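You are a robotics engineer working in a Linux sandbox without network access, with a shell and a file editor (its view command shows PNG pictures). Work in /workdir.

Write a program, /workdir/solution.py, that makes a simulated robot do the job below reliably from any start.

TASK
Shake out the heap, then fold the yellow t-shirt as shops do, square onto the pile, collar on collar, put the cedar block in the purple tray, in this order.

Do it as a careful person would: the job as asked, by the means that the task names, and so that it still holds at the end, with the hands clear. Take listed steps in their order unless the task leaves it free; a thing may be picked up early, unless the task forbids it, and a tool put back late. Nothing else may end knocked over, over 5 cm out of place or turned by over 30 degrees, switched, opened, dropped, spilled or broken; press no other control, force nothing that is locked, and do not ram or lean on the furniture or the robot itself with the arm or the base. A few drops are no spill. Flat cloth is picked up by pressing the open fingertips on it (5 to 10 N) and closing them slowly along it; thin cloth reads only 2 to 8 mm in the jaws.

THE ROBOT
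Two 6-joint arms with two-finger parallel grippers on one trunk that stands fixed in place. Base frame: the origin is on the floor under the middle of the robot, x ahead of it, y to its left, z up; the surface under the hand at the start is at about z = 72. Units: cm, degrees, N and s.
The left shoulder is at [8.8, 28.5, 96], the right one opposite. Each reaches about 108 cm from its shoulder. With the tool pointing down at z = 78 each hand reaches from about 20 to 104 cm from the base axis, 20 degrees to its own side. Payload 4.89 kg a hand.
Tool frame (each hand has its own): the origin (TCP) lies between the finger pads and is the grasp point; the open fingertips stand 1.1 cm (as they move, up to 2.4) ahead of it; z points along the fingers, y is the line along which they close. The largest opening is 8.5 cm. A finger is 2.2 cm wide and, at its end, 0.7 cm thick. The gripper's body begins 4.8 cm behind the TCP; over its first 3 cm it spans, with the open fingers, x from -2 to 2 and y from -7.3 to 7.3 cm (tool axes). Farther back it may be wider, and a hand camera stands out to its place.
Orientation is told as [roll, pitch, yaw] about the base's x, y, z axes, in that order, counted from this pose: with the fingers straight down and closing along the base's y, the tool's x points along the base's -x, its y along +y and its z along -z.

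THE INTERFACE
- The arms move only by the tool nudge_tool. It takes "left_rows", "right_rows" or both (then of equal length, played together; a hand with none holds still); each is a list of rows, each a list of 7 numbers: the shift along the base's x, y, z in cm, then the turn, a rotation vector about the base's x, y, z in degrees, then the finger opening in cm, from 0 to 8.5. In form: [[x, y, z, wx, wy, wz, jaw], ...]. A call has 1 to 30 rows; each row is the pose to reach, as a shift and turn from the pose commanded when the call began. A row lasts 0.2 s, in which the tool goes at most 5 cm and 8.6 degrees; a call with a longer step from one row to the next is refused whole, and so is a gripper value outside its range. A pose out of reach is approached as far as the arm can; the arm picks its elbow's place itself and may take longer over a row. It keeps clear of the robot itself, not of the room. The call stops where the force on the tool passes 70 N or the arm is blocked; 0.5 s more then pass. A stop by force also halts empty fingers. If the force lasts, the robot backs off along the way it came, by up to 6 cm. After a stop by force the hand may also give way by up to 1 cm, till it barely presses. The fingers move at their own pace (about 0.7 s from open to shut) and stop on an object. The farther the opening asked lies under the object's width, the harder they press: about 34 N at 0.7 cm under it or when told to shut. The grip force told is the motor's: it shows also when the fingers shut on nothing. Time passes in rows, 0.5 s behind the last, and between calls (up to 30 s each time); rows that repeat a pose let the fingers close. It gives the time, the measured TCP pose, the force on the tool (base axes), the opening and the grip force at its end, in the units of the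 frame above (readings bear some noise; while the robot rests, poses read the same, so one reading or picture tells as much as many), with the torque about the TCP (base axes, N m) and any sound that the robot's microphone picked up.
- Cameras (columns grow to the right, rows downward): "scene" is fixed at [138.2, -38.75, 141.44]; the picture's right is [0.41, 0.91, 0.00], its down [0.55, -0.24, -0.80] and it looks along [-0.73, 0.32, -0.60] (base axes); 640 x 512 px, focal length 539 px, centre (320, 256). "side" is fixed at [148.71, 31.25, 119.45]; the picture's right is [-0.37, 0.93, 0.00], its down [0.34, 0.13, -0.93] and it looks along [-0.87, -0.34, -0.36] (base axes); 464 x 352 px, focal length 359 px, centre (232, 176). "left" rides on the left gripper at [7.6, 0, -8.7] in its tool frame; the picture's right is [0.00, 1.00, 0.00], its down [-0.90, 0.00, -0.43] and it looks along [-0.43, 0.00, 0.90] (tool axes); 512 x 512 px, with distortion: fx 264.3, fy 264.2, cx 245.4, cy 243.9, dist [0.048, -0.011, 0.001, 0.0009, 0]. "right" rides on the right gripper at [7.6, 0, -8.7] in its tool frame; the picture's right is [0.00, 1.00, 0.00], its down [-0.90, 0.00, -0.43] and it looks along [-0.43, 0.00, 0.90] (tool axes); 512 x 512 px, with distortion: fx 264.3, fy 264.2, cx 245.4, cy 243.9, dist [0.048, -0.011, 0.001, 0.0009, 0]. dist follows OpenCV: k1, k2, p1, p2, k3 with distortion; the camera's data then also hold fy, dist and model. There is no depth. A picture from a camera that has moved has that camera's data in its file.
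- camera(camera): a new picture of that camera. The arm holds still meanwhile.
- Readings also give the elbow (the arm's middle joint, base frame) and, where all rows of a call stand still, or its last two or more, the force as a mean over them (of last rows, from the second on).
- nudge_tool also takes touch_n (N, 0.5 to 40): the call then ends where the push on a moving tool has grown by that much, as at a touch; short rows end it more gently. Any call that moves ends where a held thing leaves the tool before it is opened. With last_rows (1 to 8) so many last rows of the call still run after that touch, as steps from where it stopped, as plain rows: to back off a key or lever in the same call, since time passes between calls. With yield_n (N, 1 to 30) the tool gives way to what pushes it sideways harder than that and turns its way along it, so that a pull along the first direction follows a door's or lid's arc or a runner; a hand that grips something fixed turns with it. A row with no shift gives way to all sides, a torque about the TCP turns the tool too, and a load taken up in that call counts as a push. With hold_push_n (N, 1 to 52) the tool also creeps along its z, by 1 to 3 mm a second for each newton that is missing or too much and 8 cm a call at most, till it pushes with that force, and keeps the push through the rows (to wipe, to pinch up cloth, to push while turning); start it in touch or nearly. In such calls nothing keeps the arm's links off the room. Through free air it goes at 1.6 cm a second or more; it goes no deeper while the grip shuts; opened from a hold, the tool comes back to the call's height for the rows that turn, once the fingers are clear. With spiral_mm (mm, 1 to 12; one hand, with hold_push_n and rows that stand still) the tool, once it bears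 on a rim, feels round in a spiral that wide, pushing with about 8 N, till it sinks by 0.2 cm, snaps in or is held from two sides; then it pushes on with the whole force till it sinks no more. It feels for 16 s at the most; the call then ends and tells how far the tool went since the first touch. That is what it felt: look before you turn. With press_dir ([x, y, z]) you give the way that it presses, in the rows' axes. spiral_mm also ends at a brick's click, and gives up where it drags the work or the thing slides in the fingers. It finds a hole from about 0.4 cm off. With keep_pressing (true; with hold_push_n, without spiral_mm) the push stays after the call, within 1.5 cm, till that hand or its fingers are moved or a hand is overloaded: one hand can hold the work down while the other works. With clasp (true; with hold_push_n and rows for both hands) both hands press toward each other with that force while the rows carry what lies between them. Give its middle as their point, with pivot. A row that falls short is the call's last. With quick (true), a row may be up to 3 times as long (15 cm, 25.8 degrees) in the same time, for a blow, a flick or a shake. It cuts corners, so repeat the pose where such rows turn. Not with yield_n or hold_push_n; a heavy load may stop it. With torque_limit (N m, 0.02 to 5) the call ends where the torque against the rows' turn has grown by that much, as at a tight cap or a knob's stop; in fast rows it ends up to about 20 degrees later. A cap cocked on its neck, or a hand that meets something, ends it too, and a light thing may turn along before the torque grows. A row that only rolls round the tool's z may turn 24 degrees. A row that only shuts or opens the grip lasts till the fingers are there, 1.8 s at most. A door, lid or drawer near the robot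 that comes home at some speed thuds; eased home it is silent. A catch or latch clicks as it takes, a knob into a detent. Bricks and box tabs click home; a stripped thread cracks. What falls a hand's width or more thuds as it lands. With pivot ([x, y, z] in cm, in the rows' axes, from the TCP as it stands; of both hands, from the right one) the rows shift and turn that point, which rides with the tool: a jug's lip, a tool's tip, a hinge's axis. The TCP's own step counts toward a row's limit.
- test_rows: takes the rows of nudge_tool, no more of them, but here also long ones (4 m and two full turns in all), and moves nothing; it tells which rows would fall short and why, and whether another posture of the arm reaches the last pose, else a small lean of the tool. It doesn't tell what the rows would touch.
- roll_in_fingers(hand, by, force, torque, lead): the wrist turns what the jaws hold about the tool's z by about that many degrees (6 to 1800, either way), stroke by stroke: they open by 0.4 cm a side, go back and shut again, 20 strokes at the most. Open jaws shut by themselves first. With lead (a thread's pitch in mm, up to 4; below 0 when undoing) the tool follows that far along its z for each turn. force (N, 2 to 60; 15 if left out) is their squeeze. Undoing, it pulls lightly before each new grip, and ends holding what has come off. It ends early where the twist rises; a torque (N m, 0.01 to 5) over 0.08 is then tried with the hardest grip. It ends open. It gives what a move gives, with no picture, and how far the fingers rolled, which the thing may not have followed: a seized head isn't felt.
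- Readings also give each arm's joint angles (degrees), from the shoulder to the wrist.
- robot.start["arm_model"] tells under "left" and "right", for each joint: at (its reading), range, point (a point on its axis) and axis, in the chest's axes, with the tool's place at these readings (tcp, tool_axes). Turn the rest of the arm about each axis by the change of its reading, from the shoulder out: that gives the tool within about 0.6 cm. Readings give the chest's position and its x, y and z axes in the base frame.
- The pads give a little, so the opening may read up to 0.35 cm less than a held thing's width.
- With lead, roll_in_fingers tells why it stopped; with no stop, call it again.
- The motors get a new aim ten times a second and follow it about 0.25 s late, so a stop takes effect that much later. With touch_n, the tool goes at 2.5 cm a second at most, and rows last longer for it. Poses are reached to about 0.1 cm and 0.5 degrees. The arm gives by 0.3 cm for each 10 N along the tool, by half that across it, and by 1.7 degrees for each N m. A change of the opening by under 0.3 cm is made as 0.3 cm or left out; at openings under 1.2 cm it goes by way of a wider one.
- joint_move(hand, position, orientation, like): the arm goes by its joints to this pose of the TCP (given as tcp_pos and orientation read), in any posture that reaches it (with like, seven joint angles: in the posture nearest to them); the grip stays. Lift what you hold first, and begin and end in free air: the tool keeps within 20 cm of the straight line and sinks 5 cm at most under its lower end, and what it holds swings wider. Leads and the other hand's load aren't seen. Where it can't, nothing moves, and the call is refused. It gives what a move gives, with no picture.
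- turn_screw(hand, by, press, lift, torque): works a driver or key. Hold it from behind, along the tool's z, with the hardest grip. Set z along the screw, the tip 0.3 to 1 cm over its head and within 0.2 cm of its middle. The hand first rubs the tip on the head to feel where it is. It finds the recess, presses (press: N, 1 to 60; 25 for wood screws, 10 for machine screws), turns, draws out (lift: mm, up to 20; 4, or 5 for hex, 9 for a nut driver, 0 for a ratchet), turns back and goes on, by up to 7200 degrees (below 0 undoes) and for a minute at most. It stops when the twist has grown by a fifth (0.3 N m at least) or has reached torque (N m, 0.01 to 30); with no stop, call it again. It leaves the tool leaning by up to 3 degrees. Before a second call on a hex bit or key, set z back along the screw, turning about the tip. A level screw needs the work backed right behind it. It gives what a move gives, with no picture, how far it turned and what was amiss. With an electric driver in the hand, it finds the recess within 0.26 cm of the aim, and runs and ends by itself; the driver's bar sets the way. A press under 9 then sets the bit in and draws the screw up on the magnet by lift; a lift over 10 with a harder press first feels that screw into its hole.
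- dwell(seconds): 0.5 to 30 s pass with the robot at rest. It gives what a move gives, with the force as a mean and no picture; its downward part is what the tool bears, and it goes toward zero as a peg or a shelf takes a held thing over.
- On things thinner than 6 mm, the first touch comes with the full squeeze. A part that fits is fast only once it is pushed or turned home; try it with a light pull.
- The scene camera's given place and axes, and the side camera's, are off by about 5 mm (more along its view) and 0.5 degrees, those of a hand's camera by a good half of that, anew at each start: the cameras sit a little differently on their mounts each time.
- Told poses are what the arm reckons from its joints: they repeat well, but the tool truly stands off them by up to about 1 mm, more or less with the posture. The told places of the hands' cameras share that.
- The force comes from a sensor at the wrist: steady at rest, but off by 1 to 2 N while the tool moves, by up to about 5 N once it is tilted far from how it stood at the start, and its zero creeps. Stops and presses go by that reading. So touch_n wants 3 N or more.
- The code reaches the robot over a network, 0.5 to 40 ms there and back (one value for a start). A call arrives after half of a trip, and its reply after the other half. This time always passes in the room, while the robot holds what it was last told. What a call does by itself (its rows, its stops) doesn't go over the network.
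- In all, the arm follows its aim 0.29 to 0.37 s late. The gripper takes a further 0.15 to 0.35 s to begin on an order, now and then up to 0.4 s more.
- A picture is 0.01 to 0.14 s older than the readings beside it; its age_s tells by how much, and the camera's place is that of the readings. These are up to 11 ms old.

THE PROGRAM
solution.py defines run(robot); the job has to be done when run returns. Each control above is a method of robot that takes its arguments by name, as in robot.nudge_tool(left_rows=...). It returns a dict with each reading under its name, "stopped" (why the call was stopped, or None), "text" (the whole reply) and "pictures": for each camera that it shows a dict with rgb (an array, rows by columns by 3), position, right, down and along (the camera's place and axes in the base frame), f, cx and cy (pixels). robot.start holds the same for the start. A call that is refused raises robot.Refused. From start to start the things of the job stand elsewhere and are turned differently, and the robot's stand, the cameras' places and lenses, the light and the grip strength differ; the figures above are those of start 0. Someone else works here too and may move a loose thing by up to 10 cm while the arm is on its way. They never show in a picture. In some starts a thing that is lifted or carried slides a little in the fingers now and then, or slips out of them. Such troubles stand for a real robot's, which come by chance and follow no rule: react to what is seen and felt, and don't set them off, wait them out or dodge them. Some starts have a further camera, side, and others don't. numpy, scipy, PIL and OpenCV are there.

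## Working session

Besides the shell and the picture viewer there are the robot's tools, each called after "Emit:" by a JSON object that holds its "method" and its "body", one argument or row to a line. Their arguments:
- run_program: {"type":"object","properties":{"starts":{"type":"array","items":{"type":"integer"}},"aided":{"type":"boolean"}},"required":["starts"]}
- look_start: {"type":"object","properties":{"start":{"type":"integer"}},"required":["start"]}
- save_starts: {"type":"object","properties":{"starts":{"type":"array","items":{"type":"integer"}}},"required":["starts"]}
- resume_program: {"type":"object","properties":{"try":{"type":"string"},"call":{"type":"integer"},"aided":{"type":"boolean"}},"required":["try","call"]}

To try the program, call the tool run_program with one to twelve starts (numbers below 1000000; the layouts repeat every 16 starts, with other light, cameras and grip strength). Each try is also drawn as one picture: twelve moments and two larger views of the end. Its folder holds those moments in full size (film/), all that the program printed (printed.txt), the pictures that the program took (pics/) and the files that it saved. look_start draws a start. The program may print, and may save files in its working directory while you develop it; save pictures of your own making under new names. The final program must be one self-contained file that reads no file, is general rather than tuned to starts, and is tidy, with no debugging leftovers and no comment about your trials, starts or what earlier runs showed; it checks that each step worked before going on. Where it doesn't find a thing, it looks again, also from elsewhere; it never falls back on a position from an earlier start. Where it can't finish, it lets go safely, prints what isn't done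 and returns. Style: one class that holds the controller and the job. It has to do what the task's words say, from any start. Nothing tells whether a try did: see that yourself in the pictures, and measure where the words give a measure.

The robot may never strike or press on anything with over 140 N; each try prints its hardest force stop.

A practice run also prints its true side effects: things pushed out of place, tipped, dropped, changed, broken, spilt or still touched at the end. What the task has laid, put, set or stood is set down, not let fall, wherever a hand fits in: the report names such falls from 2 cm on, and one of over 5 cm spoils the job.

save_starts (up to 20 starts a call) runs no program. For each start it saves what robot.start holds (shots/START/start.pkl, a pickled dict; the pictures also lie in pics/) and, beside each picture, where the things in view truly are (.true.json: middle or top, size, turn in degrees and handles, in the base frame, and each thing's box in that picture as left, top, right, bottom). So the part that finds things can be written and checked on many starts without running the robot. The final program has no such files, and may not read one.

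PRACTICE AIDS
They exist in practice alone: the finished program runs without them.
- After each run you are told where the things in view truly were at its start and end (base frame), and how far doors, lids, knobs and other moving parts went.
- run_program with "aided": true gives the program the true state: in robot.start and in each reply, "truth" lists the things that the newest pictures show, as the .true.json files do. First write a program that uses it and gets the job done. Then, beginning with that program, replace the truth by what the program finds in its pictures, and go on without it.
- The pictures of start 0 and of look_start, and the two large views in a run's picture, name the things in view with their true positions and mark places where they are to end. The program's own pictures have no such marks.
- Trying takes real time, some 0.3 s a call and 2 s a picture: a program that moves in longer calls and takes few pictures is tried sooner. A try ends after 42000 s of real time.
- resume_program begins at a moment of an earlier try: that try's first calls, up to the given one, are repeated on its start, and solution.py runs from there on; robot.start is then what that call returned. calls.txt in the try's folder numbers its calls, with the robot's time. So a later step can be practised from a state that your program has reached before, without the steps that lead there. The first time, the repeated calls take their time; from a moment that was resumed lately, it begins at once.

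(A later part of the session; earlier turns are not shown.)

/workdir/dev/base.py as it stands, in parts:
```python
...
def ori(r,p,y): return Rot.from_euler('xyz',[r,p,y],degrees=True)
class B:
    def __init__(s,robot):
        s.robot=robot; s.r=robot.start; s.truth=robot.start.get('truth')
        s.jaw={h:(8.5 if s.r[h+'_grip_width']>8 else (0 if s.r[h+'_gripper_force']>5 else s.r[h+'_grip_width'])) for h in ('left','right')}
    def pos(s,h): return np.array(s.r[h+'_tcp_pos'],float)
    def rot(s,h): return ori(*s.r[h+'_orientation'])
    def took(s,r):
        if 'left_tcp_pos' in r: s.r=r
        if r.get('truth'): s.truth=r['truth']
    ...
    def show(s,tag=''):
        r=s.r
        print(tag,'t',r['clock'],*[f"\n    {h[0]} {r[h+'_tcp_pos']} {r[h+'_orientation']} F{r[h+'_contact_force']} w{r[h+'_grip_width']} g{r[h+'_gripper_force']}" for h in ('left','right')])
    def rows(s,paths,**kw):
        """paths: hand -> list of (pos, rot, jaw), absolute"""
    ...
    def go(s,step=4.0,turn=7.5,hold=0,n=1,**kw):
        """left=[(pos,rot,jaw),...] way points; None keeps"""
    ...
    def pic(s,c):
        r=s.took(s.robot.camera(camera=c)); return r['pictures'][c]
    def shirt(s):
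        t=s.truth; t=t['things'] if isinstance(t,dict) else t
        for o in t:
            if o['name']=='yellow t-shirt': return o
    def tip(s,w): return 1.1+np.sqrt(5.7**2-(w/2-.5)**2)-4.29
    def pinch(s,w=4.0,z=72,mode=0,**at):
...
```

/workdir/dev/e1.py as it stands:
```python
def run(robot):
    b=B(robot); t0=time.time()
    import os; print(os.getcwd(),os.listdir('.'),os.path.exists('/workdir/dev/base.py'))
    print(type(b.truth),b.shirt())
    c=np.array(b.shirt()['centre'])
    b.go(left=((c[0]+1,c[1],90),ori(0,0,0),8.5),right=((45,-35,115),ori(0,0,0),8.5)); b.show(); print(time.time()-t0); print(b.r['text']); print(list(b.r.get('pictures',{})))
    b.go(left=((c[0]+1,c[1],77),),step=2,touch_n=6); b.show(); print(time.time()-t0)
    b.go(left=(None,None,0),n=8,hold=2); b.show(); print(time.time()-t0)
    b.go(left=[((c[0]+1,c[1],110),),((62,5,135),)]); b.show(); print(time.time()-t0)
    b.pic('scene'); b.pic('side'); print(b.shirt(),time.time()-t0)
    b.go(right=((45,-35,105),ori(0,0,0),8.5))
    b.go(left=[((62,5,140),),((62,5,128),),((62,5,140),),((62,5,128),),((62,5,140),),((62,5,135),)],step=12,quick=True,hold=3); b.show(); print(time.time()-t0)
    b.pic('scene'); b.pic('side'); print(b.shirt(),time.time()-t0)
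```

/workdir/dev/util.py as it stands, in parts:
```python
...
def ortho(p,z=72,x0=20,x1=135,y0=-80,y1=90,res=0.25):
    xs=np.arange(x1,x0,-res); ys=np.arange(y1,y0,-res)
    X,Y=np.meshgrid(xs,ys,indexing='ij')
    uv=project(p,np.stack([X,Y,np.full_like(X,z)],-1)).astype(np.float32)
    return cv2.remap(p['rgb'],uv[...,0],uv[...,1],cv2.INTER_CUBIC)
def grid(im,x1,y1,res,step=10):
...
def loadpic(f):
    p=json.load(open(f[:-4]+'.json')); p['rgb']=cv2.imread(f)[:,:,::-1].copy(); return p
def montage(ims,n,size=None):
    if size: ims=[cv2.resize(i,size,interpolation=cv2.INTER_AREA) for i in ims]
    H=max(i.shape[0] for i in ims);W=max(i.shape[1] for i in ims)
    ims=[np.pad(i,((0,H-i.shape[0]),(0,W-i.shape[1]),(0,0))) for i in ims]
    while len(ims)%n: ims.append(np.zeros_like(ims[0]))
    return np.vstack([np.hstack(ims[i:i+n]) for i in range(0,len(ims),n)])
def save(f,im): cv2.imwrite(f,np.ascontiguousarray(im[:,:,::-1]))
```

Emit:
{"method": "run_program", "body": {
  "starts": [0,2,5,8],
  "aided": true
}}

```text
start 0: the program ran to its end; ended at 15 s after 10 calls; force stops 0; side effects: order tee is still touched; picture: runs/003_start0/film.png
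truly, at the start (base frame, cm): yellow t-shirt middle [60.6, 37.8, 75.2], its own corners (two of the hem, then the upper outer ends) [[57.6, 45.2, 72.1], [60.7, 38.6, 72.1], [52.8, 30.0, 72.1], [66.1, 45.5, 72.1]], the middle of its top edge [61.1, 29.1, 72.5], 20% lying open; cedar block middle [82.2, 29.1, 73.1], turned 70.0 degrees; purple tray top [84.3, -40.0, 72.6], turned 90.0 degrees; folded red t-shirt middle [67.2, -40.5, 75.7], turned 91.0 degrees; folded blue t-shirt middle [67.7, -39.9, 73.6], turned 89.0 degrees
truly, at the end (base frame, cm): yellow t-shirt middle [62.3, -2.4, 105.7], its own corners (two of the hem, then the upper outer ends) [[59.7, 1.6, 83.8], [64.5, -8.0, 99.6], [57.9, -0.8, 128.2], [63.8, -5.0, 86.4]], the middle of its top edge [65.0, 4.9, 108.7], 11% lying open; cedar block middle [82.2, 29.1, 73.1], turned 70.0 degrees; purple tray top [84.3, -40.0, 72.6], turned 90.0 degrees
above t 2.4 
    l [54.24, 31.37, 75.31] [-0.2, 0.1, 45.2] F[0.9, 0.3, 0.2] w4.08 g0.0 
    r [55.1, -10.21, 103.76] [0.0, 0.0, -0.1] F[0.1, -0.2, 0.1] w8.52 g0.1
   stopped: stopped in row 4 (left hand): the force on the tool changed by as much as was asked; the commanded pose now lies on the row's line, as far along as the tool got
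touch t 3.9 
    l [54.22, 31.41, 74.48] [-0.3, 0.1, 45.2] F[0.8, 0.7, 3.1] w4.08 g0.2 
    r [55.11, -10.2, 103.75] [0.0, 0.1, -0.1] F[0.3, -0.3, 0.4] w8.52 g0.1
shut t 6.9 
    l [54.28, 31.39, 74.62] [0.1, -0.2, 45.2] F[-0.2, -1.0, 7.1] w0.48 g33.6 
    r [55.1, -10.21, 103.76] [0.0, 0.1, -0.1] F[0.6, -0.1, 0.1] w8.52 g0.0
T 62.31621241569519
lifted t 11.1 
    l [59.88, 15.03, 129.77] [-0.3, 0.2, -0.3] F[0.2, 0.4, -0.8] w0.43 g33.7 
    r [49.99, -39.99, 110.0] [0.1, 0.0, -0.1] F[-0.1, 0.2, -0.2] w8.52 g0.1
T 126.75719428062439
{'name': 'yellow t-shirt', 'centre': [62.5, 14.6, 105.7], 'corners': [[56.1, 17.6, 95.7], [57.3, 10.6, 98.4], [69.4, 8.7, 90.3], [67.7, 21.9, 113.5]], 'top_z': 129.4, 'own_corners': [[65.3, 19.4, 84.4], [60.1, 10.1, 98.8], [57.8, 15.1, 128.1], [62.6, 12.6, 86.3]], 'lies_open': 0.11, 'neck': [67.7, 19.0, 108.7]}
laid t 12.8 
    l [59.91, -0.96, 129.75] [-0.2, 0.1, -0.2] F[0.1, -0.1, -1.3] w0.43 g33.4 
    r [49.99, -40.0, 109.99] [0.1, 0.0, -0.1] F[-0.2, 0.0, 0.1] w8.52 g0.1
T 148.2419822216034
{'name': 'yellow t-shirt', 'centre': [62.3, -2.4, 105.7], 'corners': [[55.0, -0.7, 92.1], [58.6, -9.2, 98.2], [71.3, -3.9, 90.5], [64.8, 7.5, 113.5]], 'top_z': 129.4, 'own_corners': [[59.7, 1.5, 83.7], [64.5, -8.0, 99.6], [57.9, -0.8, 128.2], [63.7, -5.1, 86.4]], 'lies_open': 0.11, 'neck': [65.0, 4.8, 108.6]}
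T 175.79455947875977

start 2: the program ran to its end; ended at 18 s after 10 calls; force stops 0; side effects: order tee is still touched; picture: runs/003_start2/film.png
truly, at the start (base frame, cm): yellow t-shirt middle [68.1, 33.0, 75.2], its own corners (two of the hem, then the upper outer ends) [[68.7, 40.9, 72.1], [68.5, 33.6, 72.1], [57.6, 29.5, 72.1], [76.5, 37.3, 72.1]], the middle of its top edge [64.6, 25.0, 72.5], 21% lying open; cedar block middle [92.2, 31.0, 73.1], turned 110.0 degrees; purple tray top [94.3, -40.0, 72.6], turned 90.0 degrees; yellow cleaning cloth middle [27.7, 67.7, 88.1], its own corners [[38.1, 75.7, 88.2], [18.4, 76.3, 88.1], [17.7, 60.4, 88.1], [37.3, 59.8, 88.1]], 100% lying open
truly, at the end (base frame, cm): yellow t-shirt middle [62.1, -1.7, 105.6], its own corners (two of the hem, then the upper outer ends) [[62.5, 4.2, 83.6], [56.1, -6.2, 99.2], [57.6, -0.8, 128.0], [64.1, -3.1, 85.9]], the middle of its top edge [61.6, 6.8, 109.1], 11% lying open; cedar block middle [92.2, 31.0, 73.1], turned 110.0 degrees; purple tray top [94.3, -40.0, 72.6], turned 90.0 degrees
above t 2.5 
    l [59.52, 30.09, 75.29] [-0.2, 0.0, 18.4] F[-0.2, 0.0, 0.6] w4.0 g0.1 
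    r [60.94, -12.16, 107.23] [0.0, 0.0, 0.0] F[0.4, 0.1, 0.0] w8.51 g0.1
down t 3.6 
    l [59.52, 30.16, 74.47] [-0.4, -0.2, 18.3] F[0.3, -1.2, 6.3] w4.09 g0.6 
    r [60.92, -12.17, 107.23] [0.0, 0.0, 0.0] F[0.2, 0.2, 0.0] w8.51 g0.1
shut t 9.7 
    l [59.52, 30.09, 74.65] [-0.4, -0.3, 18.3] F[0.3, -1.7, 9.9] w0.64 g7.6 
    r [60.92, -12.17, 107.24] [0.0, 0.0, 0.0] F[0.4, 0.1, -0.1] w8.51 g0.1
T 110.56669759750366
lifted t 13.8 
    l [59.93, 15.0, 129.58] [0.4, 0.3, 0.2] F[0.3, 0.3, -0.5] w0.48 g25.6 
    r [50.03, -39.96, 109.94] [0.0, 0.0, 0.0] F[0.1, 0.3, 0.0] w8.51 g0.1
T 163.06832337379456
{'name': 'yellow t-shirt', 'centre': [61.6, 14.4, 105.4], 'corners': [[56.9, 21.4, 92.9], [55.3, 10.6, 99.7], [66.1, 5.6, 89.8], [65.6, 23.1, 103.5]], 'top_z': 129.3, 'own_corners': [[63.5, 19.6, 83.4], [54.6, 13.6, 98.9], [57.7, 15.1, 127.9], [62.1, 12.5, 85.7]], 'lies_open': 0.11, 'neck': [64.3, 22.2, 108.8]}
laid t 15.6 
    l [59.86, -0.91, 129.75] [0.1, -0.1, 0.3] F[0.1, 0.5, 0.1] w0.48 g25.7 
    r [50.01, -39.96, 109.96] [0.0, 0.0, 0.0] F[-0.7, -0.4, 0.1] w8.51 g0.1
T 185.71684503555298
{'name': 'yellow t-shirt', 'centre': [62.1, -1.8, 105.6], 'corners': [[55.6, 1.5, 92.7], [56.2, -7.4, 99.4], [69.5, -9.0, 90.2], [61.8, 7.6, 103.6]], 'top_z': 129.4, 'own_corners': [[62.5, 4.0, 83.6], [56.1, -6.2, 99.2], [57.6, -0.8, 128.0], [64.1, -3.3, 85.9]], 'lies_open': 0.1, 'neck': [61.6, 6.7, 109.0]}
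T 211.80831599235535

start 5: the program ran to its end; ended at 14 s after 10 calls; force stops 0; side effects: order tee is still touched; picture: runs/003_start5/film.png
truly, at the start (base frame, cm): yellow t-shirt middle [68.9, 38.9, 75.2], its own corners (two of the hem, then the upper outer ends) [[67.5, 46.7, 72.1], [69.1, 39.6, 72.1], [59.6, 32.9, 72.1], [75.9, 45.2, 72.1]], the middle of its top edge [67.5, 30.3, 72.5], 21% lying open; cedar block middle [88.9, 32.3, 73.1], turned 97.0 degrees; purple tray top [94.3, -35.0, 72.6], turned 90.0 degrees; folded red t-shirt middle [77.2, -35.5, 75.7], turned 91.0 degrees; yellow cleaning cloth middle [27.7, 72.7, 88.1], its own corners [[38.1, 80.7, 88.2], [18.4, 81.3, 88.1], [17.7, 65.4, 88.1], [37.3, 64.8, 88.1]], 100% lying open; folded blue t-shirt middle [77.7, -34.9, 73.6], turned 89.0 degrees; order board middle [81.5, -35.0, 73.5], turned 90.0 degrees
truly, at the end (base frame, cm): yellow t-shirt middle [62.5, -1.9, 105.6], its own corners (two of the hem, then the upper outer ends) [[57.3, -0.9, 83.7], [68.7, -3.5, 99.6], [58.8, -0.9, 128.6], [64.4, -3.5, 86.1]], the middle of its top edge [63.2, 5.1, 108.0], 10% lying open; cedar block middle [88.9, 32.3, 73.1], turned 97.0 degrees; purple tray top [94.3, -35.0, 72.6], turned 90.0 degrees
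above t 2.5 
    l [61.3, 33.97, 75.3] [0.0, -0.1, 32.5] F[-0.2, 0.3, 0.6] w4.03 g0.0 
    r [54.77, -11.69, 98.58] [0.0, 0.0, 0.0] F[0.2, 0.1, 0.5] w8.51 g0.1
down t 3.5 
    l [61.31, 33.98, 74.53] [0.1, -0.4, 32.5] F[0.3, 1.4, 6.9] w4.08 g0.8 
    r [54.76, -11.69, 98.58] [0.0, 0.0, 0.0] F[0.3, 0.4, 0.5] w8.51 g0.0
shut t 6.5 
    l [61.39, 34.01, 74.69] [-0.1, -0.2, 32.8] F[-1.3, 0.9, 13.6] w0.48 g23.4 
    r [54.74, -11.7, 98.59] [0.1, 0.0, 0.0] F[0.4, 0.0, 0.7] w8.51 g0.1
T 63.966654539108276
lifted t 10.8 
    l [59.81, 15.03, 129.46] [0.2, 0.3, 0.0] F[0.0, 0.2, -1.1] w0.48 g23.0 
    r [50.03, -39.98, 109.98] [0.1, 0.0, 0.0] F[-0.3, -0.2, 0.7] w8.51 g0.1
T 118.12317419052124
{'name': 'yellow t-shirt', 'centre': [62.7, 15.1, 105.3], 'corners': [[54.5, 13.8, 95.4], [62.6, 6.9, 98.9], [71.0, 17.2, 90.0], [67.1, 22.1, 112.6]], 'top_z': 129.1, 'own_corners': [[62.3, 19.6, 83.7], [63.6, 7.6, 98.9], [58.7, 15.0, 128.3], [64.3, 13.6, 85.8]], 'lies_open': 0.11, 'neck': [67.2, 19.7, 108.1]}
laid t 12.4 
    l [59.88, -0.96, 129.71] [-0.2, 0.1, 0.1] F[0.4, 0.2, -0.8] w0.48 g22.6 
    r [50.02, -39.96, 109.99] [0.0, 0.0, 0.0] F[-0.8, -0.2, 0.6] w8.51 g0.1
T 138.04867696762085
{'name': 'yellow t-shirt', 'centre': [62.5, -1.9, 105.6], 'corners': [[55.0, -2.4, 89.6], [59.7, -8.8, 95.8], [70.4, 0.3, 93.3], [63.3, 7.4, 112.6]], 'top_z': 129.5, 'own_corners': [[57.3, -0.9, 83.7], [68.8, -3.5, 99.6], [58.8, -0.9, 128.6], [64.4, -3.6, 86.1]], 'lies_open': 0.1, 'neck': [63.3, 5.1, 108.0]}
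T 160.84220671653748

start 8: the program ran to its end; ended at 16 s after 10 calls; force stops 0; side effects: order tee is still touched; picture: runs/003_start8/film.png
truly, at the start (base frame, cm): yellow t-shirt middle [72.2, 37.8, 75.2], its own corners (two of the hem, then the upper outer ends) [[72.1, 45.7, 72.1], [72.6, 38.4, 72.1], [62.1, 33.3, 72.1], [80.1, 42.9, 72.1]], the middle of its top edge [69.5, 29.5, 72.5], 21% lying open; cedar block middle [91.8, 36.6, 73.1], turned 90.0 degrees; purple tray top [94.3, -35.0, 72.6], turned 90.0 degrees; folded red t-shirt middle [77.2, -35.5, 75.7], turned 91.0 degrees; folded blue t-shirt middle [77.7, -34.9, 73.6], turned 89.0 degrees; order board middle [81.5, -35.0, 73.5], turned 90.0 degrees
truly, at the end (base frame, cm): yellow t-shirt middle [62.6, -0.9, 106.2], its own corners (two of the hem, then the upper outer ends) [[56.7, 1.6, 84.8], [67.1, -8.1, 100.1], [58.3, -0.8, 127.9], [65.1, -1.0, 86.6]], the middle of its top edge [61.5, 6.2, 109.0], 11% lying open; cedar block middle [91.8, 36.6, 73.1], turned 90.0 degrees; purple tray top [94.3, -35.0, 72.6], turned 90.0 degrees
above t 2.1 
    l [63.93, 34.1, 74.91] [0.0, -0.1, 24.0] F[0.0, 0.0, 1.1] w5.96 g0.2 
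    r [67.49, -15.57, 100.52] [0.0, 0.0, 0.1] F[0.4, -0.3, 0.0] w8.51 g0.1
   stopped: stopped in row 4 (left hand): the force on the tool changed by as much as was asked; the commanded pose now lies on the row's line, as far along as the tool got
touch t 3.4 
    l [64.01, 34.15, 74.31] [0.2, -0.2, 24.0] F[-0.1, 0.5, 3.1] w6.0 g0.6 
    r [67.49, -15.56, 100.52] [0.0, 0.0, 0.1] F[0.2, -0.4, -0.1] w8.51 g0.1
shut t 7.3 
    l [64.03, 34.13, 74.67] [-0.3, 0.1, 24.2] F[-1.1, 0.7, 7.9] w0.53 g24.7 
    r [67.47, -15.56, 100.53] [0.0, 0.0, 0.1] F[0.2, -0.1, 0.0] w8.51 g0.0
T 70.403644323349
lifted t 11.5 
    l [59.89, 15.0, 129.78] [0.1, 0.0, -0.2] F[0.0, 0.4, -0.4] w0.53 g24.0 
    r [50.0, -39.97, 109.98] [0.0, 0.0, 0.1] F[0.5, 0.1, -0.1] w8.51 g0.1
T 122.6392138004303
{'name': 'yellow t-shirt', 'centre': [63.2, 14.6, 106.2], 'corners': [[55.6, 15.2, 94.2], [59.3, 7.1, 99.8], [72.9, 14.7, 91.0], [64.4, 23.3, 113.4]], 'top_z': 129.9, 'own_corners': [[61.9, 19.6, 84.9], [58.9, 8.2, 99.6], [58.3, 15.2, 127.9], [65.4, 12.7, 86.7]], 'lies_open': 0.11, 'neck': [65.8, 20.7, 108.9]}
laid t 13.3 
    l [59.86, -0.94, 129.82] [0.0, -0.1, -0.2] F[0.1, 0.7, -0.2] w0.53 g24.3 
    r [49.99, -40.01, 109.98] [0.0, 0.0, 0.0] F[0.7, 0.0, -0.4] w8.51 g0.0
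T 146.11634516716003
{'name': 'yellow t-shirt', 'centre': [62.6, -0.9, 106.2], 'corners': [[55.8, -5.2, 93.6], [67.1, -8.1, 100.1], [71.1, 4.0, 90.9], [60.2, 8.0, 113.8]], 'top_z': 129.9, 'own_corners': [[56.7, 1.6, 84.8], [67.1, -8.1, 100.1], [58.3, -0.8, 127.9], [65.1, -1.0, 86.6]], 'lies_open': 0.11, 'neck': [61.5, 6.2, 109.0]}
T 173.60958456993103
```

```bash
cd /workdir; ls runs; for r in runs/00[3-9]*; do echo == $r; grep -v '^    r' $r/printed.txt | cut -c1-330; done
```

```text
002_start0
003_start0
003_start2
003_start5
003_start8
== runs/003_start0
above t 2.4 
    l [54.24, 31.37, 75.31] [-0.2, 0.1, 45.2] F[0.9, 0.3, 0.2] w4.08 g0.0 
   stopped: stopped in row 4 (left hand): the force on the tool changed by as much as was asked; the commanded pose now lies on the row's line, as far along as the tool got
touch t 3.9 
    l [54.22, 31.41, 74.48] [-0.3, 0.1, 45.2] F[0.8, 0.7, 3.1] w4.08 g0.2 
shut t 6.9 
    l [54.28, 31.39, 74.62] [0.1, -0.2, 45.2] F[-0.2, -1.0, 7.1] w0.48 g33.6 
T 62.31621241569519
lifted t 11.1 
    l [59.88, 15.03, 129.77] [-0.3, 0.2, -0.3] F[0.2, 0.4, -0.8] w0.43 g33.7 
T 126.75719428062439
{'name': 'yellow t-shirt', 'centre': [62.5, 14.6, 105.7], 'corners': [[56.1, 17.6, 95.7], [57.3, 10.6, 98.4], [69.4, 8.7, 90.3], [67.7, 21.9, 113.5]], 'top_z': 129.4, 'own_corners': [[65.3, 19.4, 84.4], [60.1, 10.1, 98.8], [57.8, 15.1, 128.1], [62.6, 12.6, 86.3]], 'lies_open': 0.11, 'neck': [67.7, 19.0, 108.7]}
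laid t 12.8 
    l [59.91, -0.96, 129.75] [-0.2, 0.1, -0.2] F[0.1, -0.1, -1.3] w0.43 g33.4 
T 148.2419822216034
{'name': 'yellow t-shirt', 'centre': [62.3, -2.4, 105.7], 'corners': [[55.0, -0.7, 92.1], [58.6, -9.2, 98.2], [71.3, -3.9, 90.5], [64.8, 7.5, 113.5]], 'top_z': 129.4, 'own_corners': [[59.7, 1.5, 83.7], [64.5, -8.0, 99.6], [57.9, -0.8, 128.2], [63.7, -5.1, 86.4]], 'lies_open': 0.11, 'neck': [65.0, 4.8, 108.6]}
T 175.79455947875977
== runs/003_start2
above t 2.5 
    l [59.52, 30.09, 75.29] [-0.2, 0.0, 18.4] F[-0.2, 0.0, 0.6] w4.0 g0.1 
down t 3.6 
    l [59.52, 30.16, 74.47] [-0.4, -0.2, 18.3] F[0.3, -1.2, 6.3] w4.09 g0.6 
shut t 9.7 
    l [59.52, 30.09, 74.65] [-0.4, -0.3, 18.3] F[0.3, -1.7, 9.9] w0.64 g7.6 
T 110.56669759750366
lifted t 13.8 
    l [59.93, 15.0, 129.58] [0.4, 0.3, 0.2] F[0.3, 0.3, -0.5] w0.48 g25.6 
T 163.06832337379456
{'name': 'yellow t-shirt', 'centre': [61.6, 14.4, 105.4], 'corners': [[56.9, 21.4, 92.9], [55.3, 10.6, 99.7], [66.1, 5.6, 89.8], [65.6, 23.1, 103.5]], 'top_z': 129.3, 'own_corners': [[63.5, 19.6, 83.4], [54.6, 13.6, 98.9], [57.7, 15.1, 127.9], [62.1, 12.5, 85.7]], 'lies_open': 0.11, 'neck': [64.3, 22.2, 108.8]}
laid t 15.6 
    l [59.86, -0.91, 129.75] [0.1, -0.1, 0.3] F[0.1, 0.5, 0.1] w0.48 g25.7 
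T 185.71684503555298
{'name': 'yellow t-shirt', 'centre': [62.1, -1.8, 105.6], 'corners': [[55.6, 1.5, 92.7], [56.2, -7.4, 99.4], [69.5, -9.0, 90.2], [61.8, 7.6, 103.6]], 'top_z': 129.4, 'own_corners': [[62.5, 4.0, 83.6], [56.1, -6.2, 99.2], [57.6, -0.8, 128.0], [64.1, -3.3, 85.9]], 'lies_open': 0.1, 'neck': [61.6, 6.7, 109.0]}
T 211.80831599235535
== runs/003_start5
above t 2.5 
    l [61.3, 33.97, 75.3] [0.0, -0.1, 32.5] F[-0.2, 0.3, 0.6] w4.03 g0.0 
down t 3.5 
    l [61.31, 33.98, 74.53] [0.1, -0.4, 32.5] F[0.3, 1.4, 6.9] w4.08 g0.8 
shut t 6.5 
    l [61.39, 34.01, 74.69] [-0.1, -0.2, 32.8] F[-1.3, 0.9, 13.6] w0.48 g23.4 
T 63.966654539108276
lifted t 10.8 
    l [59.81, 15.03, 129.46] [0.2, 0.3, 0.0] F[0.0, 0.2, -1.1] w0.48 g23.0 
T 118.12317419052124
{'name': 'yellow t-shirt', 'centre': [62.7, 15.1, 105.3], 'corners': [[54.5, 13.8, 95.4], [62.6, 6.9, 98.9], [71.0, 17.2, 90.0], [67.1, 22.1, 112.6]], 'top_z': 129.1, 'own_corners': [[62.3, 19.6, 83.7], [63.6, 7.6, 98.9], [58.7, 15.0, 128.3], [64.3, 13.6, 85.8]], 'lies_open': 0.11, 'neck': [67.2, 19.7, 108.1]}
laid t 12.4 
    l [59.88, -0.96, 129.71] [-0.2, 0.1, 0.1] F[0.4, 0.2, -0.8] w0.48 g22.6 
T 138.04867696762085
{'name': 'yellow t-shirt', 'centre': [62.5, -1.9, 105.6], 'corners': [[55.0, -2.4, 89.6], [59.7, -8.8, 95.8], [70.4, 0.3, 93.3], [63.3, 7.4, 112.6]], 'top_z': 129.5, 'own_corners': [[57.3, -0.9, 83.7], [68.8, -3.5, 99.6], [58.8, -0.9, 128.6], [64.4, -3.6, 86.1]], 'lies_open': 0.1, 'neck': [63.3, 5.1, 108.0]}
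T 160.84220671653748
== runs/003_start8
above t 2.1 
    l [63.93, 34.1, 74.91] [0.0, -0.1, 24.0] F[0.0, 0.0, 1.1] w5.96 g0.2 
   stopped: stopped in row 4 (left hand): the force on the tool changed by as much as was asked; the commanded pose now lies on the row's line, as far along as the tool got
touch t 3.4 
    l [64.01, 34.15, 74.31] [0.2, -0.2, 24.0] F[-0.1, 0.5, 3.1] w6.0 g0.6 
shut t 7.3 
    l [64.03, 34.13, 74.67] [-0.3, 0.1, 24.2] F[-1.1, 0.7, 7.9] w0.53 g24.7 
T 70.403644323349
lifted t 11.5 
    l [59.89, 15.0, 129.78] [0.1, 0.0, -0.2] F[0.0, 0.4, -0.4] w0.53 g24.0 
T 122.6392138004303
{'name': 'yellow t-shirt', 'centre': [63.2, 14.6, 106.2], 'corners': [[55.6, 15.2, 94.2], [59.3, 7.1, 99.8], [72.9, 14.7, 91.0], [64.4, 23.3, 113.4]], 'top_z': 129.9, 'own_corners': [[61.9, 19.6, 84.9], [58.9, 8.2, 99.6], [58.3, 15.2, 127.9], [65.4, 12.7, 86.7]], 'lies_open': 0.11, 'neck': [65.8, 20.7, 108.9]}
laid t 13.3 
    l [59.86, -0.94, 129.82] [0.0, -0.1, -0.2] F[0.1, 0.7, -0.2] w0.53 g24.3 
T 146.11634516716003
{'name': 'yellow t-shirt', 'centre': [62.6, -0.9, 106.2], 'corners': [[55.8, -5.2, 93.6], [67.1, -8.1, 100.1], [71.1, 4.0, 90.9], [60.2, 8.0, 113.8]], 'top_z': 129.9, 'own_corners': [[56.7, 1.6, 84.8], [67.1, -8.1, 100.1], [58.3, -0.8, 127.9], [65.1, -1.0, 86.6]], 'lies_open': 0.11, 'neck': [61.5, 6.2, 109.0]}
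T 173.60958456993103
```

```bash
cd /workdir; python3 - <<'E'
s=open('dev/base.py').read()
s=s[:s.index('    def tip(s,w)')]
s=s.replace("print(","log(")
s=s.replace("class B:","T0=time.time()\ndef log(*a):\n    with open('log.txt','a') as f: print(f'[{time.time()-T0:5.0f}]',*a,file=f)\nclass B:")
s=s.replace("log('   stopped:',r['stopped'])","log('   stopped:',r['stopped'][:110])")
s=s.replace("""*[f"\\n    {h[0]} {r[h+'_tcp_pos']} {r[h+'_orientation']} F{r[h+'_contact_force']} w{r[h+'_grip_width']} g{r[h+'_gripper_force']}" for h in ('left','right')])""","""*[f"| {h[0]} {np.round(r[h+'_tcp_pos'],1).tolist()} F{r[h+'_contact_force']} w{r[h+'_grip_width']}".replace(', ',',') for h in ('left','right')])""")
s+='''    def tip(s,w): return 1.17+np.sqrt(5.7**2-(w/2-.5)**2)-4.29
    def pinch(s,w=4.0,z=72,hi=9,**at):
        """hand=(xy,yaw)"""
        s.go(**{h:[((*p,z+hi),ori(0,0,y),w),((*p,z+s.tip(w)+.8),)] for h,(p,y) in at.items()},step=4.9,turn=8.4)
        paths={}
        for h,(p,y) in at.items():
            R=ori(0,0,y); paths[h]=[((*p,z+s.tip(w)+.3),R,w),((*p,z+s.tip(w)-.05),R,w)]
            for i,j in enumerate(list(np.linspace(w,0,5)[1:])+[0,0,0]):
                paths[h].append(((p[0]+.04*(-1)**i,p[1],z+s.tip(max(j,1))-.02),R,j))
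        s.rows(paths); s.show('pinched')
    def tr(s):
        o=s.shirt(); log({k:o[k] for k in ('own_corners','neck','lies_open','top_z')}); return o
def yaw_of(d,mid=0): return (np.degrees(np.arctan2(d[1],d[0]))-mid+90)%180-90+mid
def unit(d): return np.asarray(d)/np.linalg.norm(d)
'''
open('dev/base.py','w').write(s)
E
cat > dev/e3.py <<'E'
def run(robot):
    b=B(robot)
    k={62:0,60:2,47:5,53:8}[int(round(b.pos('left')[0]))]
    o=b.shirt(); c=np.array(o['centre'][:2]); p=np.array(o['own_corners'][2][:2]); q=np.array(o['own_corners'][3][:2])
    d=unit(c-p); e=unit(c-q); D=ori(0,0,0)
    if k in (0,2):
        b.pinch(right=(p+2*d,yaw_of(d)),left=(q+2*e,yaw_of(e)),hi=16)
        b.go(left=[((*q,95),),((62,17,120),D)],right=[((*p,95),),((62,-17,120),D)],step=4.9); b.show('lifted')
        b.pic('scene'); b.tr()
        b.go(left=((62,27,120),),right=((62,-27,120),),step=.5,touch_n=3); b.show('stretched')
        b.pic('scene'); b.pic('side'); b.tr()
        w=(b.pos('left')[1]-b.pos('right')[1])/2-.3
        way=[(80,112),(80,105),(45,78),(42,75)] if k==0 else [(50,112),(50,105),(82,78),(85,75)]
        b.go(left=[((x,w,z),) for x,z in way],right=[((x,-w,z),) for x,z in way],step=4); b.show('laid')
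        x=way[-1][0]
        b.go(left=[((x,w,75.1),None,4),((x,w+2,80),),((50,40,105),)],right=[((x,-w,75.1),None,4),((x,-w-2,80),),((58,0,112),ori(0,15,0),8.5)],step=4.9); b.show('off')
    else:
        b.pinch(left=(p+2*d,yaw_of(d)),hi=16)
        P=b.pos('left')
        way=[((P[0],P[1],100),),((62,10,118),D),((62,-12,112),),((62,20,80),),((62,30,76),)] if k==5 else [((P[0],P[1],80),),((62,-15,80),),((62,-20,76),)]
        b.go(left=way,right=((45,-45,105),),step=4.9); b.show('laid')
        P=b.pos('left')
        b.go(left=[(P+(0,0,.2),None,5),(P+(0,0,10),),((50,45,105),D)],step=4.9)
        b.go(right=((58,0,112),ori(0,15,0)),step=4.9)
    b.pic('scene'); b.pic('right'); b.tr()
E
cat dev/base.py dev/e3.py > solution.py
cat > dev/show.py <<'E'
import sys; sys.path.insert(0,'/workdir/dev')
from util import *
# show.py out cols size files...
fs=sys.argv[3:]
ims=[]
for f in fs:
    im=cv2.imread(f)[:,:,::-1].copy(); h=int(sys.argv[2]); im=cv2.resize(im,(im.shape[1]*h//im.shape[0],h),interpolation=cv2.INTER_AREA)
    cv2.putText(im,f.split('runs/')[-1].replace('/pics','').replace('.png',''),(4,14),0,.45,(0,255,0),1); ims.append(im)
save('/workdir/dev/o.png',montage(ims,int(sys.argv[1])))
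E
```

```text
(no output)
```

Emit:
{"method": "run_program", "body": {
  "starts": [0,2,5,8],
  "aided": true
}}

```text
start 0: the program ran to its end; ended at 25 s after 11 calls; force stops 0; side effects: none; picture: runs/004_start0/film.png
truly, at the start (base frame, cm): yellow t-shirt middle [60.6, 37.8, 75.2], its own corners (two of the hem, then the upper outer ends) [[57.6, 45.2, 72.1], [60.7, 38.6, 72.1], [52.8, 30.0, 72.1], [66.1, 45.5, 72.1]], the middle of its top edge [61.1, 29.1, 72.5], 20% lying open; cedar block middle [82.2, 29.1, 73.1], turned 70.0 degrees; purple tray top [84.3, -40.0, 72.6], turned 90.0 degrees; folded red t-shirt middle [67.2, -40.5, 75.7], turned 91.0 degrees; folded blue t-shirt middle [67.7, -39.9, 73.6], turned 89.0 degrees
truly, at the end (base frame, cm): yellow t-shirt middle [49.0, 1.9, 72.9], its own corners (two of the hem, then the upper outer ends) [[68.0, 15.9, 72.8], [63.6, -15.5, 72.2], [45.2, -18.4, 72.8], [44.9, 17.6, 73.5]], the middle of its top edge [52.2, 1.8, 72.6], 60% lying open; cedar block middle [82.2, 29.1, 73.1], turned 70.0 degrees; purple tray top [84.3, -40.0, 72.6], turned 90.0 degrees

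start 2: the program crashed; ended at 3 s after 2 calls; force stops 0; side effects: none; picture: runs/004_start2/film.png
truly, at the start (base frame, cm): yellow t-shirt middle [68.1, 33.0, 75.2], its own corners (two of the hem, then the upper outer ends) [[68.7, 40.9, 72.1], [68.5, 33.6, 72.1], [57.6, 29.5, 72.1], [76.5, 37.3, 72.1]], the middle of its top edge [64.6, 25.0, 72.5], 21% lying open; cedar block middle [92.2, 31.0, 73.1], turned 110.0 degrees; purple tray top [94.3, -40.0, 72.6], turned 90.0 degrees; yellow cleaning cloth middle [27.7, 67.7, 88.1], its own corners [[38.1, 75.7, 88.2], [18.4, 76.3, 88.1], [17.7, 60.4, 88.1], [37.3, 59.8, 88.1]], 100% lying open
truly, at the end (base frame, cm): yellow t-shirt middle [68.1, 33.0, 75.2], its own corners (two of the hem, then the upper outer ends) [[68.7, 40.9, 72.1], [68.5, 33.6, 72.1], [57.6, 29.5, 72.1], [76.5, 37.3, 72.1]], the middle of its top edge [64.6, 25.0, 72.5], 21% lying open; cedar block middle [92.2, 31.0, 73.1], turned 110.0 degrees; purple tray top [94.3, -40.0, 72.6], turned 90.0 degrees; coin slide leaflet middle [90.6, 28.3, 55.0], turned 90.0 degrees
Traceback (most recent call last):
  File "solution.py", line 80, in run
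    b.pinch(right=(p+2*d,yaw_of(d)),left=(q+2*e,yaw_of(e)),hi=16)
    ~~~~~~~^^^^^^^^^^^^^^^^^^^^^^^^^^^^^^^^^^^^^^^^^^^^^^^^^^^^^^
  File "solution.py", line 69, in pinch
    s.rows(paths); s.show('pinched')
    ~~~~~~^^^^^^^
  File "solution.py", line 32, in rows
    r=s.took(s.robot.nudge_tool(**a,**kw))
             ~~~~~~~~~~~~~~~~~~^^^^^^^^^^
Refused: row 1 steps farther than a row can; nothing moved

start 5: the program ran to its end; ended at 25 s after 8 calls; force stops 0; side effects: none; picture: runs/004_start5/film.png
truly, at the start (base frame, cm): yellow t-shirt middle [68.9, 38.9, 75.2], its own corners (two of the hem, then the upper outer ends) [[67.5, 46.7, 72.1], [69.1, 39.6, 72.1], [59.6, 32.9, 72.1], [75.9, 45.2, 72.1]], the middle of its top edge [67.5, 30.3, 72.5], 21% lying open; cedar block middle [88.9, 32.3, 73.1], turned 97.0 degrees; purple tray top [94.3, -35.0, 72.6], turned 90.0 degrees; folded red t-shirt middle [77.2, -35.5, 75.7], turned 91.0 degrees; yellow cleaning cloth middle [27.7, 72.7, 88.1], its own corners [[38.1, 80.7, 88.2], [18.4, 81.3, 88.1], [17.7, 65.4, 88.1], [37.3, 64.8, 88.1]], 100% lying open; folded blue t-shirt middle [77.7, -34.9, 73.6], turned 89.0 degrees; order board middle [81.5, -35.0, 73.5], turned 90.0 degrees
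truly, at the end (base frame, cm): yellow t-shirt middle [64.1, 10.1, 73.8], its own corners (two of the hem, then the upper outer ends) [[53.1, 4.0, 72.2], [61.8, 0.8, 77.8], [61.2, 33.4, 73.4], [68.9, 9.3, 72.1]], the middle of its top edge [65.8, 12.7, 72.2], 28% lying open; cedar block middle [88.9, 32.3, 73.1], turned 97.0 degrees; purple tray top [94.3, -35.0, 72.6], turned 90.0 degrees; yellow cleaning cloth middle [27.7, 72.7, 88.1], its own corners [[38.1, 80.7, 88.2], [18.4, 81.3, 88.1], [17.7, 65.4, 88.1], [37.3, 64.8, 88.1]], 100% lying open

start 8: the program ran to its end; ended at 23 s after 7 calls; force stops 0; side effects: none; picture: runs/004_start8/film.png
truly, at the start (base frame, cm): yellow t-shirt middle [72.2, 37.8, 75.2], its own corners (two of the hem, then the upper outer ends) [[72.1, 45.7, 72.1], [72.6, 38.4, 72.1], [62.1, 33.3, 72.1], [80.1, 42.9, 72.1]], the middle of its top edge [69.5, 29.5, 72.5], 21% lying open; cedar block middle [91.8, 36.6, 73.1], turned 90.0 degrees; purple tray top [94.3, -35.0, 72.6], turned 90.0 degrees; folded red t-shirt middle [77.2, -35.5, 75.7], turned 91.0 degrees; folded blue t-shirt middle [77.7, -34.9, 73.6], turned 89.0 degrees; order board middle [81.5, -35.0, 73.5], turned 90.0 degrees
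truly, at the end (base frame, cm): yellow t-shirt middle [65.3, -6.6, 74.5], its own corners (two of the hem, then the upper outer ends) [[61.9, 6.0, 72.2], [62.5, -5.1, 72.2], [60.3, -21.9, 72.9], [73.2, 6.2, 72.1]], the middle of its top edge [67.9, -14.0, 72.4], 29% lying open; cedar block middle [91.8, 36.6, 73.1], turned 90.0 degrees; purple tray top [94.3, -35.0, 72.6], turned 90.0 degrees; yellow cleaning cloth middle [27.7, 72.8, 88.1], its own corners [[38.1, 80.7, 88.2], [18.4, 81.3, 88.1], [17.6, 65.5, 88.1], [37.3, 64.8, 88.1]], 100% lying open
```

```bash
cd /workdir; for r in runs/004*; do echo == $r; cat $r/log.txt; ls $r/pics/*.png | grep -v /000_ | xargs -n1 basename | xargs; done; python3 dev/show.py 2 512 $(for r in runs/004*; do ls $r/pics/*right.png | tail -1; done)
```

```text
== runs/004_start0
[  152] pinched t 11.4 | l [64.9,43.9,75.0] F[-0.9,0.3,9.6] w0.6 | r [54.2,31.4,74.7] F[0.5,-0.3,2.2] w0.68
[  215] lifted t 15.4 | l [62.0,16.9,119.6] F[1.0,-1.2,-0.2] w0.48 | r [62.0,-16.9,119.9] F[-0.5,2.1,-0.3] w0.68
[  216] {'own_corners': [[64.4, 13.0, 90.0], [63.6, -14.9, 95.0], [59.7, -16.8, 117.8], [64.7, 16.5, 116.4]], 'neck': [62.5, 0.9, 106.7], 'lies_open': 0.14, 'top_z': 119.5}
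[  231]    stopped: stopped in row 3 (left hand): the force on the tool changed by as much as was asked; the commanded pose now li
[  231] stretched t 16.7 | l [62.0,17.4,119.6] F[-0.5,-2.7,-0.2] w0.48 | r [62.0,-17.3,119.9] F[-0.6,2.5,-0.4] w0.68
[  233] {'own_corners': [[63.1, 13.8, 89.9], [63.5, -14.7, 94.9], [59.8, -17.1, 117.7], [64.6, 17.0, 116.5]], 'neck': [62.5, 1.1, 107.0], 'lies_open': 0.12, 'top_z': 119.5}
[  299] laid t 21.6 | l [42.1,17.1,75.2] F[2.2,-2.1,6.9] w0.48 | r [42.0,-17.1,75.2] F[0.6,1.8,2.1] w0.68
[  319] off t 24.7 | l [49.9,40.1,104.7] F[-0.4,0.3,-0.6] w3.96 | r [58.0,0.0,111.9] F[0.6,-0.6,-1.2] w8.52
[  320] {'own_corners': [[68.0, 15.9, 72.8], [63.6, -15.5, 72.2], [45.2, -18.4, 72.8], [44.9, 17.6, 73.5]], 'neck': [52.2, 1.8, 72.6], 'lies_open': 0.6, 'top_z': 76.6}
005_scene.png 007_scene.png 008_side.png 012_scene.png 013_right.png
== runs/004_start2

== runs/004_start5
[  110] pinched t 10.8 | l [61.3,34.0,74.7] F[-1.2,-0.2,4.5] w0.77 | r [54.8,-11.7,98.6] F[-0.3,0.2,0.4] w8.51
[  202] laid t 18.7 | l [62.0,29.9,76.0] F[0.8,-0.7,-0.2] w0.48 | r [45.0,-45.0,105.0] F[0.0,0.3,1.0] w8.51
[  222] {'own_corners': [[53.1, 4.0, 72.2], [61.8, 0.8, 77.8], [61.2, 33.4, 73.4], [68.9, 9.3, 72.1]], 'neck': [65.8, 12.7, 72.2], 'lies_open': 0.28, 'top_z': 78.0}
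010_scene.png 011_right.png
== runs/004_start8
[  106] pinched t 10.3 | l [64.0,34.1,74.7] F[-0.2,0.1,5.3] w0.69 | r [67.5,-15.6,100.5] F[0.0,-0.3,0.0] w8.51
[  175] laid t 15.2 | l [62.0,-20.0,75.8] F[-0.1,0.4,0.0] w0.44 | r [45.0,-45.0,105.0] F[0.2,-0.1,-0.3] w8.51
[  199] {'own_corners': [[61.9, 6.0, 72.2], [62.5, -5.1, 72.2], [60.3, -21.9, 72.9], [73.2, 6.2, 72.1]], 'neck': [67.9, -14.0, 72.4], 'lies_open': 0.29, 'top_z': 81.0}
008_scene.png 009_right.pngcat: runs/004_start2/log.txt: No such file or directory
basename: missing operand
Try 'basename --help' for more information.
```

View /workdir/dev/o.png

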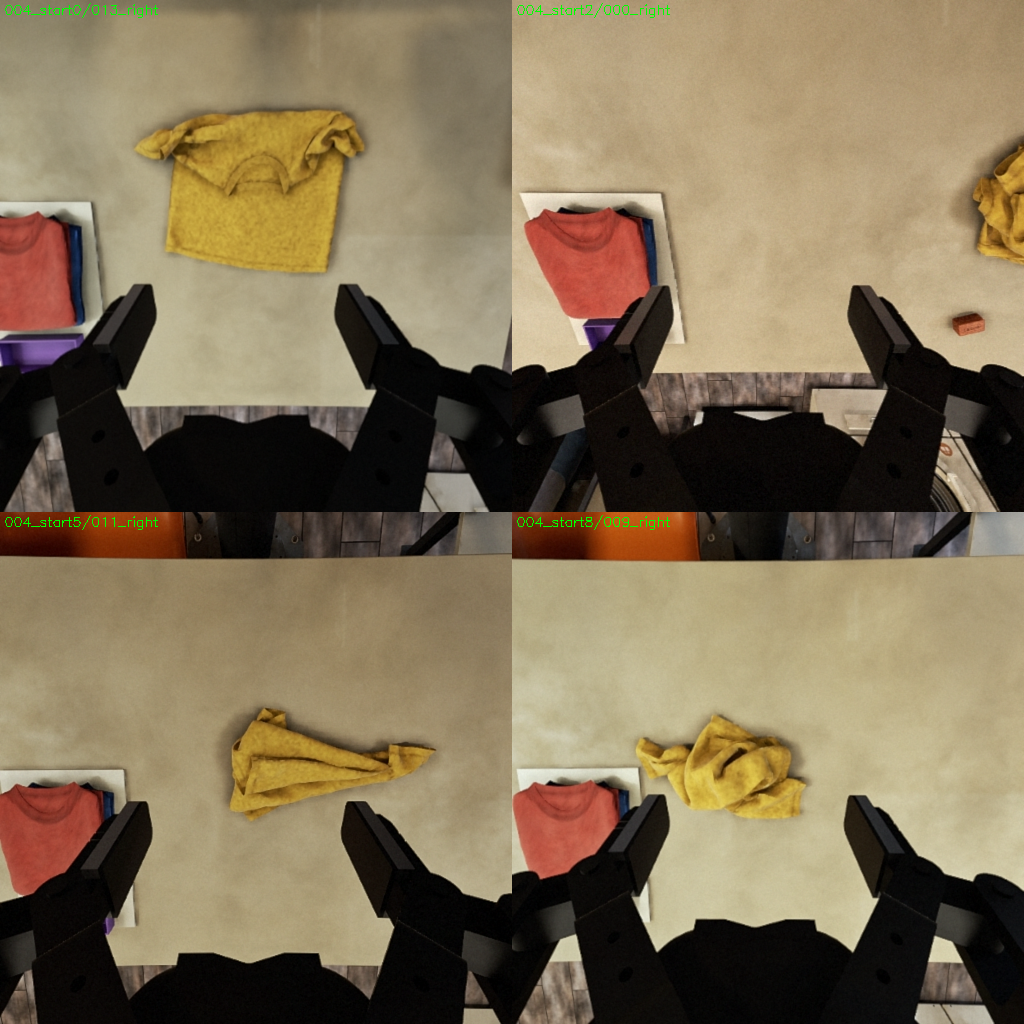

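```bash
cd /workdir; cat runs/004_start0/calls.txt runs/004_start2/calls.txt | xargs -d'\n' printf '%s; '; cd dev; python3 - <<'E'
from util import *
a=ortho(loadpic('../runs/004_start0/pics/013_right.png'),72.4,35,75,-28,28,.07)
b=loadpic('../runs/004_start0/pics/007_scene.png')['rgb'][:300,100:]
c=loadpic('../runs/004_start0/pics/008_side.png')['rgb'][:300]
e=cv2.imread('../runs/004_start2/film/'+sorted(os.listdir('../runs/004_start2/film'))[-1])[:,:,::-1]
save('o.png',montage([grid(a,75,28,.07,5),montage([b,c],1)],2))
E
```

```text
1 3.4 s nudge_tool; 2 11.4 s nudge_tool; 3 15.4 s nudge_tool; 4 15.5 s camera; 5 16.7 s nudge_tool; 6 16.7 s camera; 7 16.7 s camera; 8 21.6 s nudge_tool; 9 24.7 s nudge_tool; 10 24.8 s camera; 11 24.8 s camera; 1 2.7 s nudge_tool; 
```

View /workdir/dev/o.png

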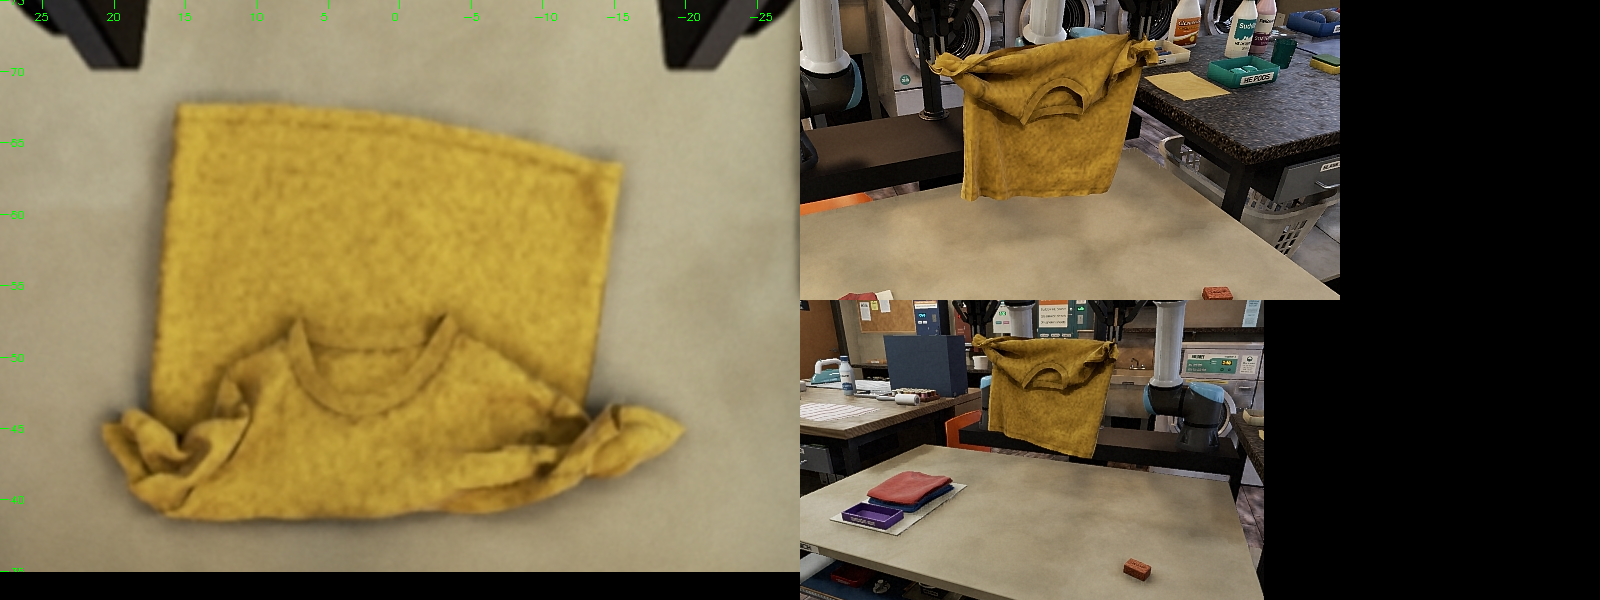

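```bash
cd /workdir; python3 - <<'E'
s=open('dev/base.py').read()
a=s.index("        paths={}\n        for h,(p,y) in at.items():"); b=s.index("    def tr(s)")
s=s[:a]+'''        s.rows({h:[(s.pos(h),s.rot(h),j) for j in (w,w,w/2,0)] for h in at},hold_push_n=force); s.show('pinched')
'''+s[b:]
s=s.replace("def pinch(s,w=4.0,z=72,hi=9,**at)","def pinch(s,w=4.0,z=72,hi=9,force=7,**at)").replace("z+s.tip(w)+.8","z+s.tip(w)+.35")
open('dev/base.py','w').write(s)
E
cat > dev/e4.py <<'E'
def run(robot):
    b=B(robot); D=ori(0,0,0)
    def test(**t):
        a={h+'_rows':[[*map(float,np.array(p)-b.pos(h)),*map(float,(R*b.rot(h).inv()).as_rotvec(degrees=True)),4.0]] for h,(p,R) in t.items()}
        r=robot.test_rows(**a); log({h:(p,np.round(R.as_euler('xyz',degrees=True)).tolist()) for h,(p,R) in t.items()},r['text'][:400].replace('\n',' / '))
        return r
    r=test(left=((62,10,76),D),right=((62,-10,76),D)); log(list(r))
    test(left=((62,8,76),D),right=((62,-8,76),D))
    test(left=((62,6,76),D),right=((62,-6,76),D))
    test(left=((62,8,76),ori(0,0,-90)),right=((62,-8,76),ori(0,0,90)))
    test(left=((62,4,76),ori(-20,0,0)),right=((62,-4,76),ori(20,0,0)))
    test(left=((75,10,76),D),right=((57,10,76),D))
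    test(left=((88,15,76),D),right=((48,15,76),D))
    test(left=((100,20,76),D))
    test(left=((100,20,76),ori(0,-20,0)))
    test(left=((30,20,76),D))
    o=b.shirt() or {}
    p=np.array([68,15.9]);q=np.array([63.6,-15.5])
    b.pinch(left=(p+(-1.8,-1.8),45),right=(q+(-1.5,2),-45))
    b.go(left=[((64,14.3,90),),((55,14.3,122),)],right=[((60,-13.5,90),),((55,-13.5,122),)],step=4.9); b.show('lifted')
    b.pic('scene'); b.pic('side'); b.tr()
    way=[(40,122),(45,115),(84,76),(86,75.2)]
    b.go(left=[((x,14.3,z),) for x,z in way],right=[((x,-13.5,z),) for x,z in way],step=4); b.show('laid')
    b.go(left=[((86,14.3,75),None,4),((86,15,80),),((50,40,105),)],right=[((86,-13.5,75),None,4),((86,-14,80),),((64,0,112),ori(0,15,0),8.5)],step=4.9); b.show('off')
    b.pic('scene'); b.pic('right'); b.tr()
E
cat dev/base.py dev/e4.py > solution.py
```

```text
(no output)
```

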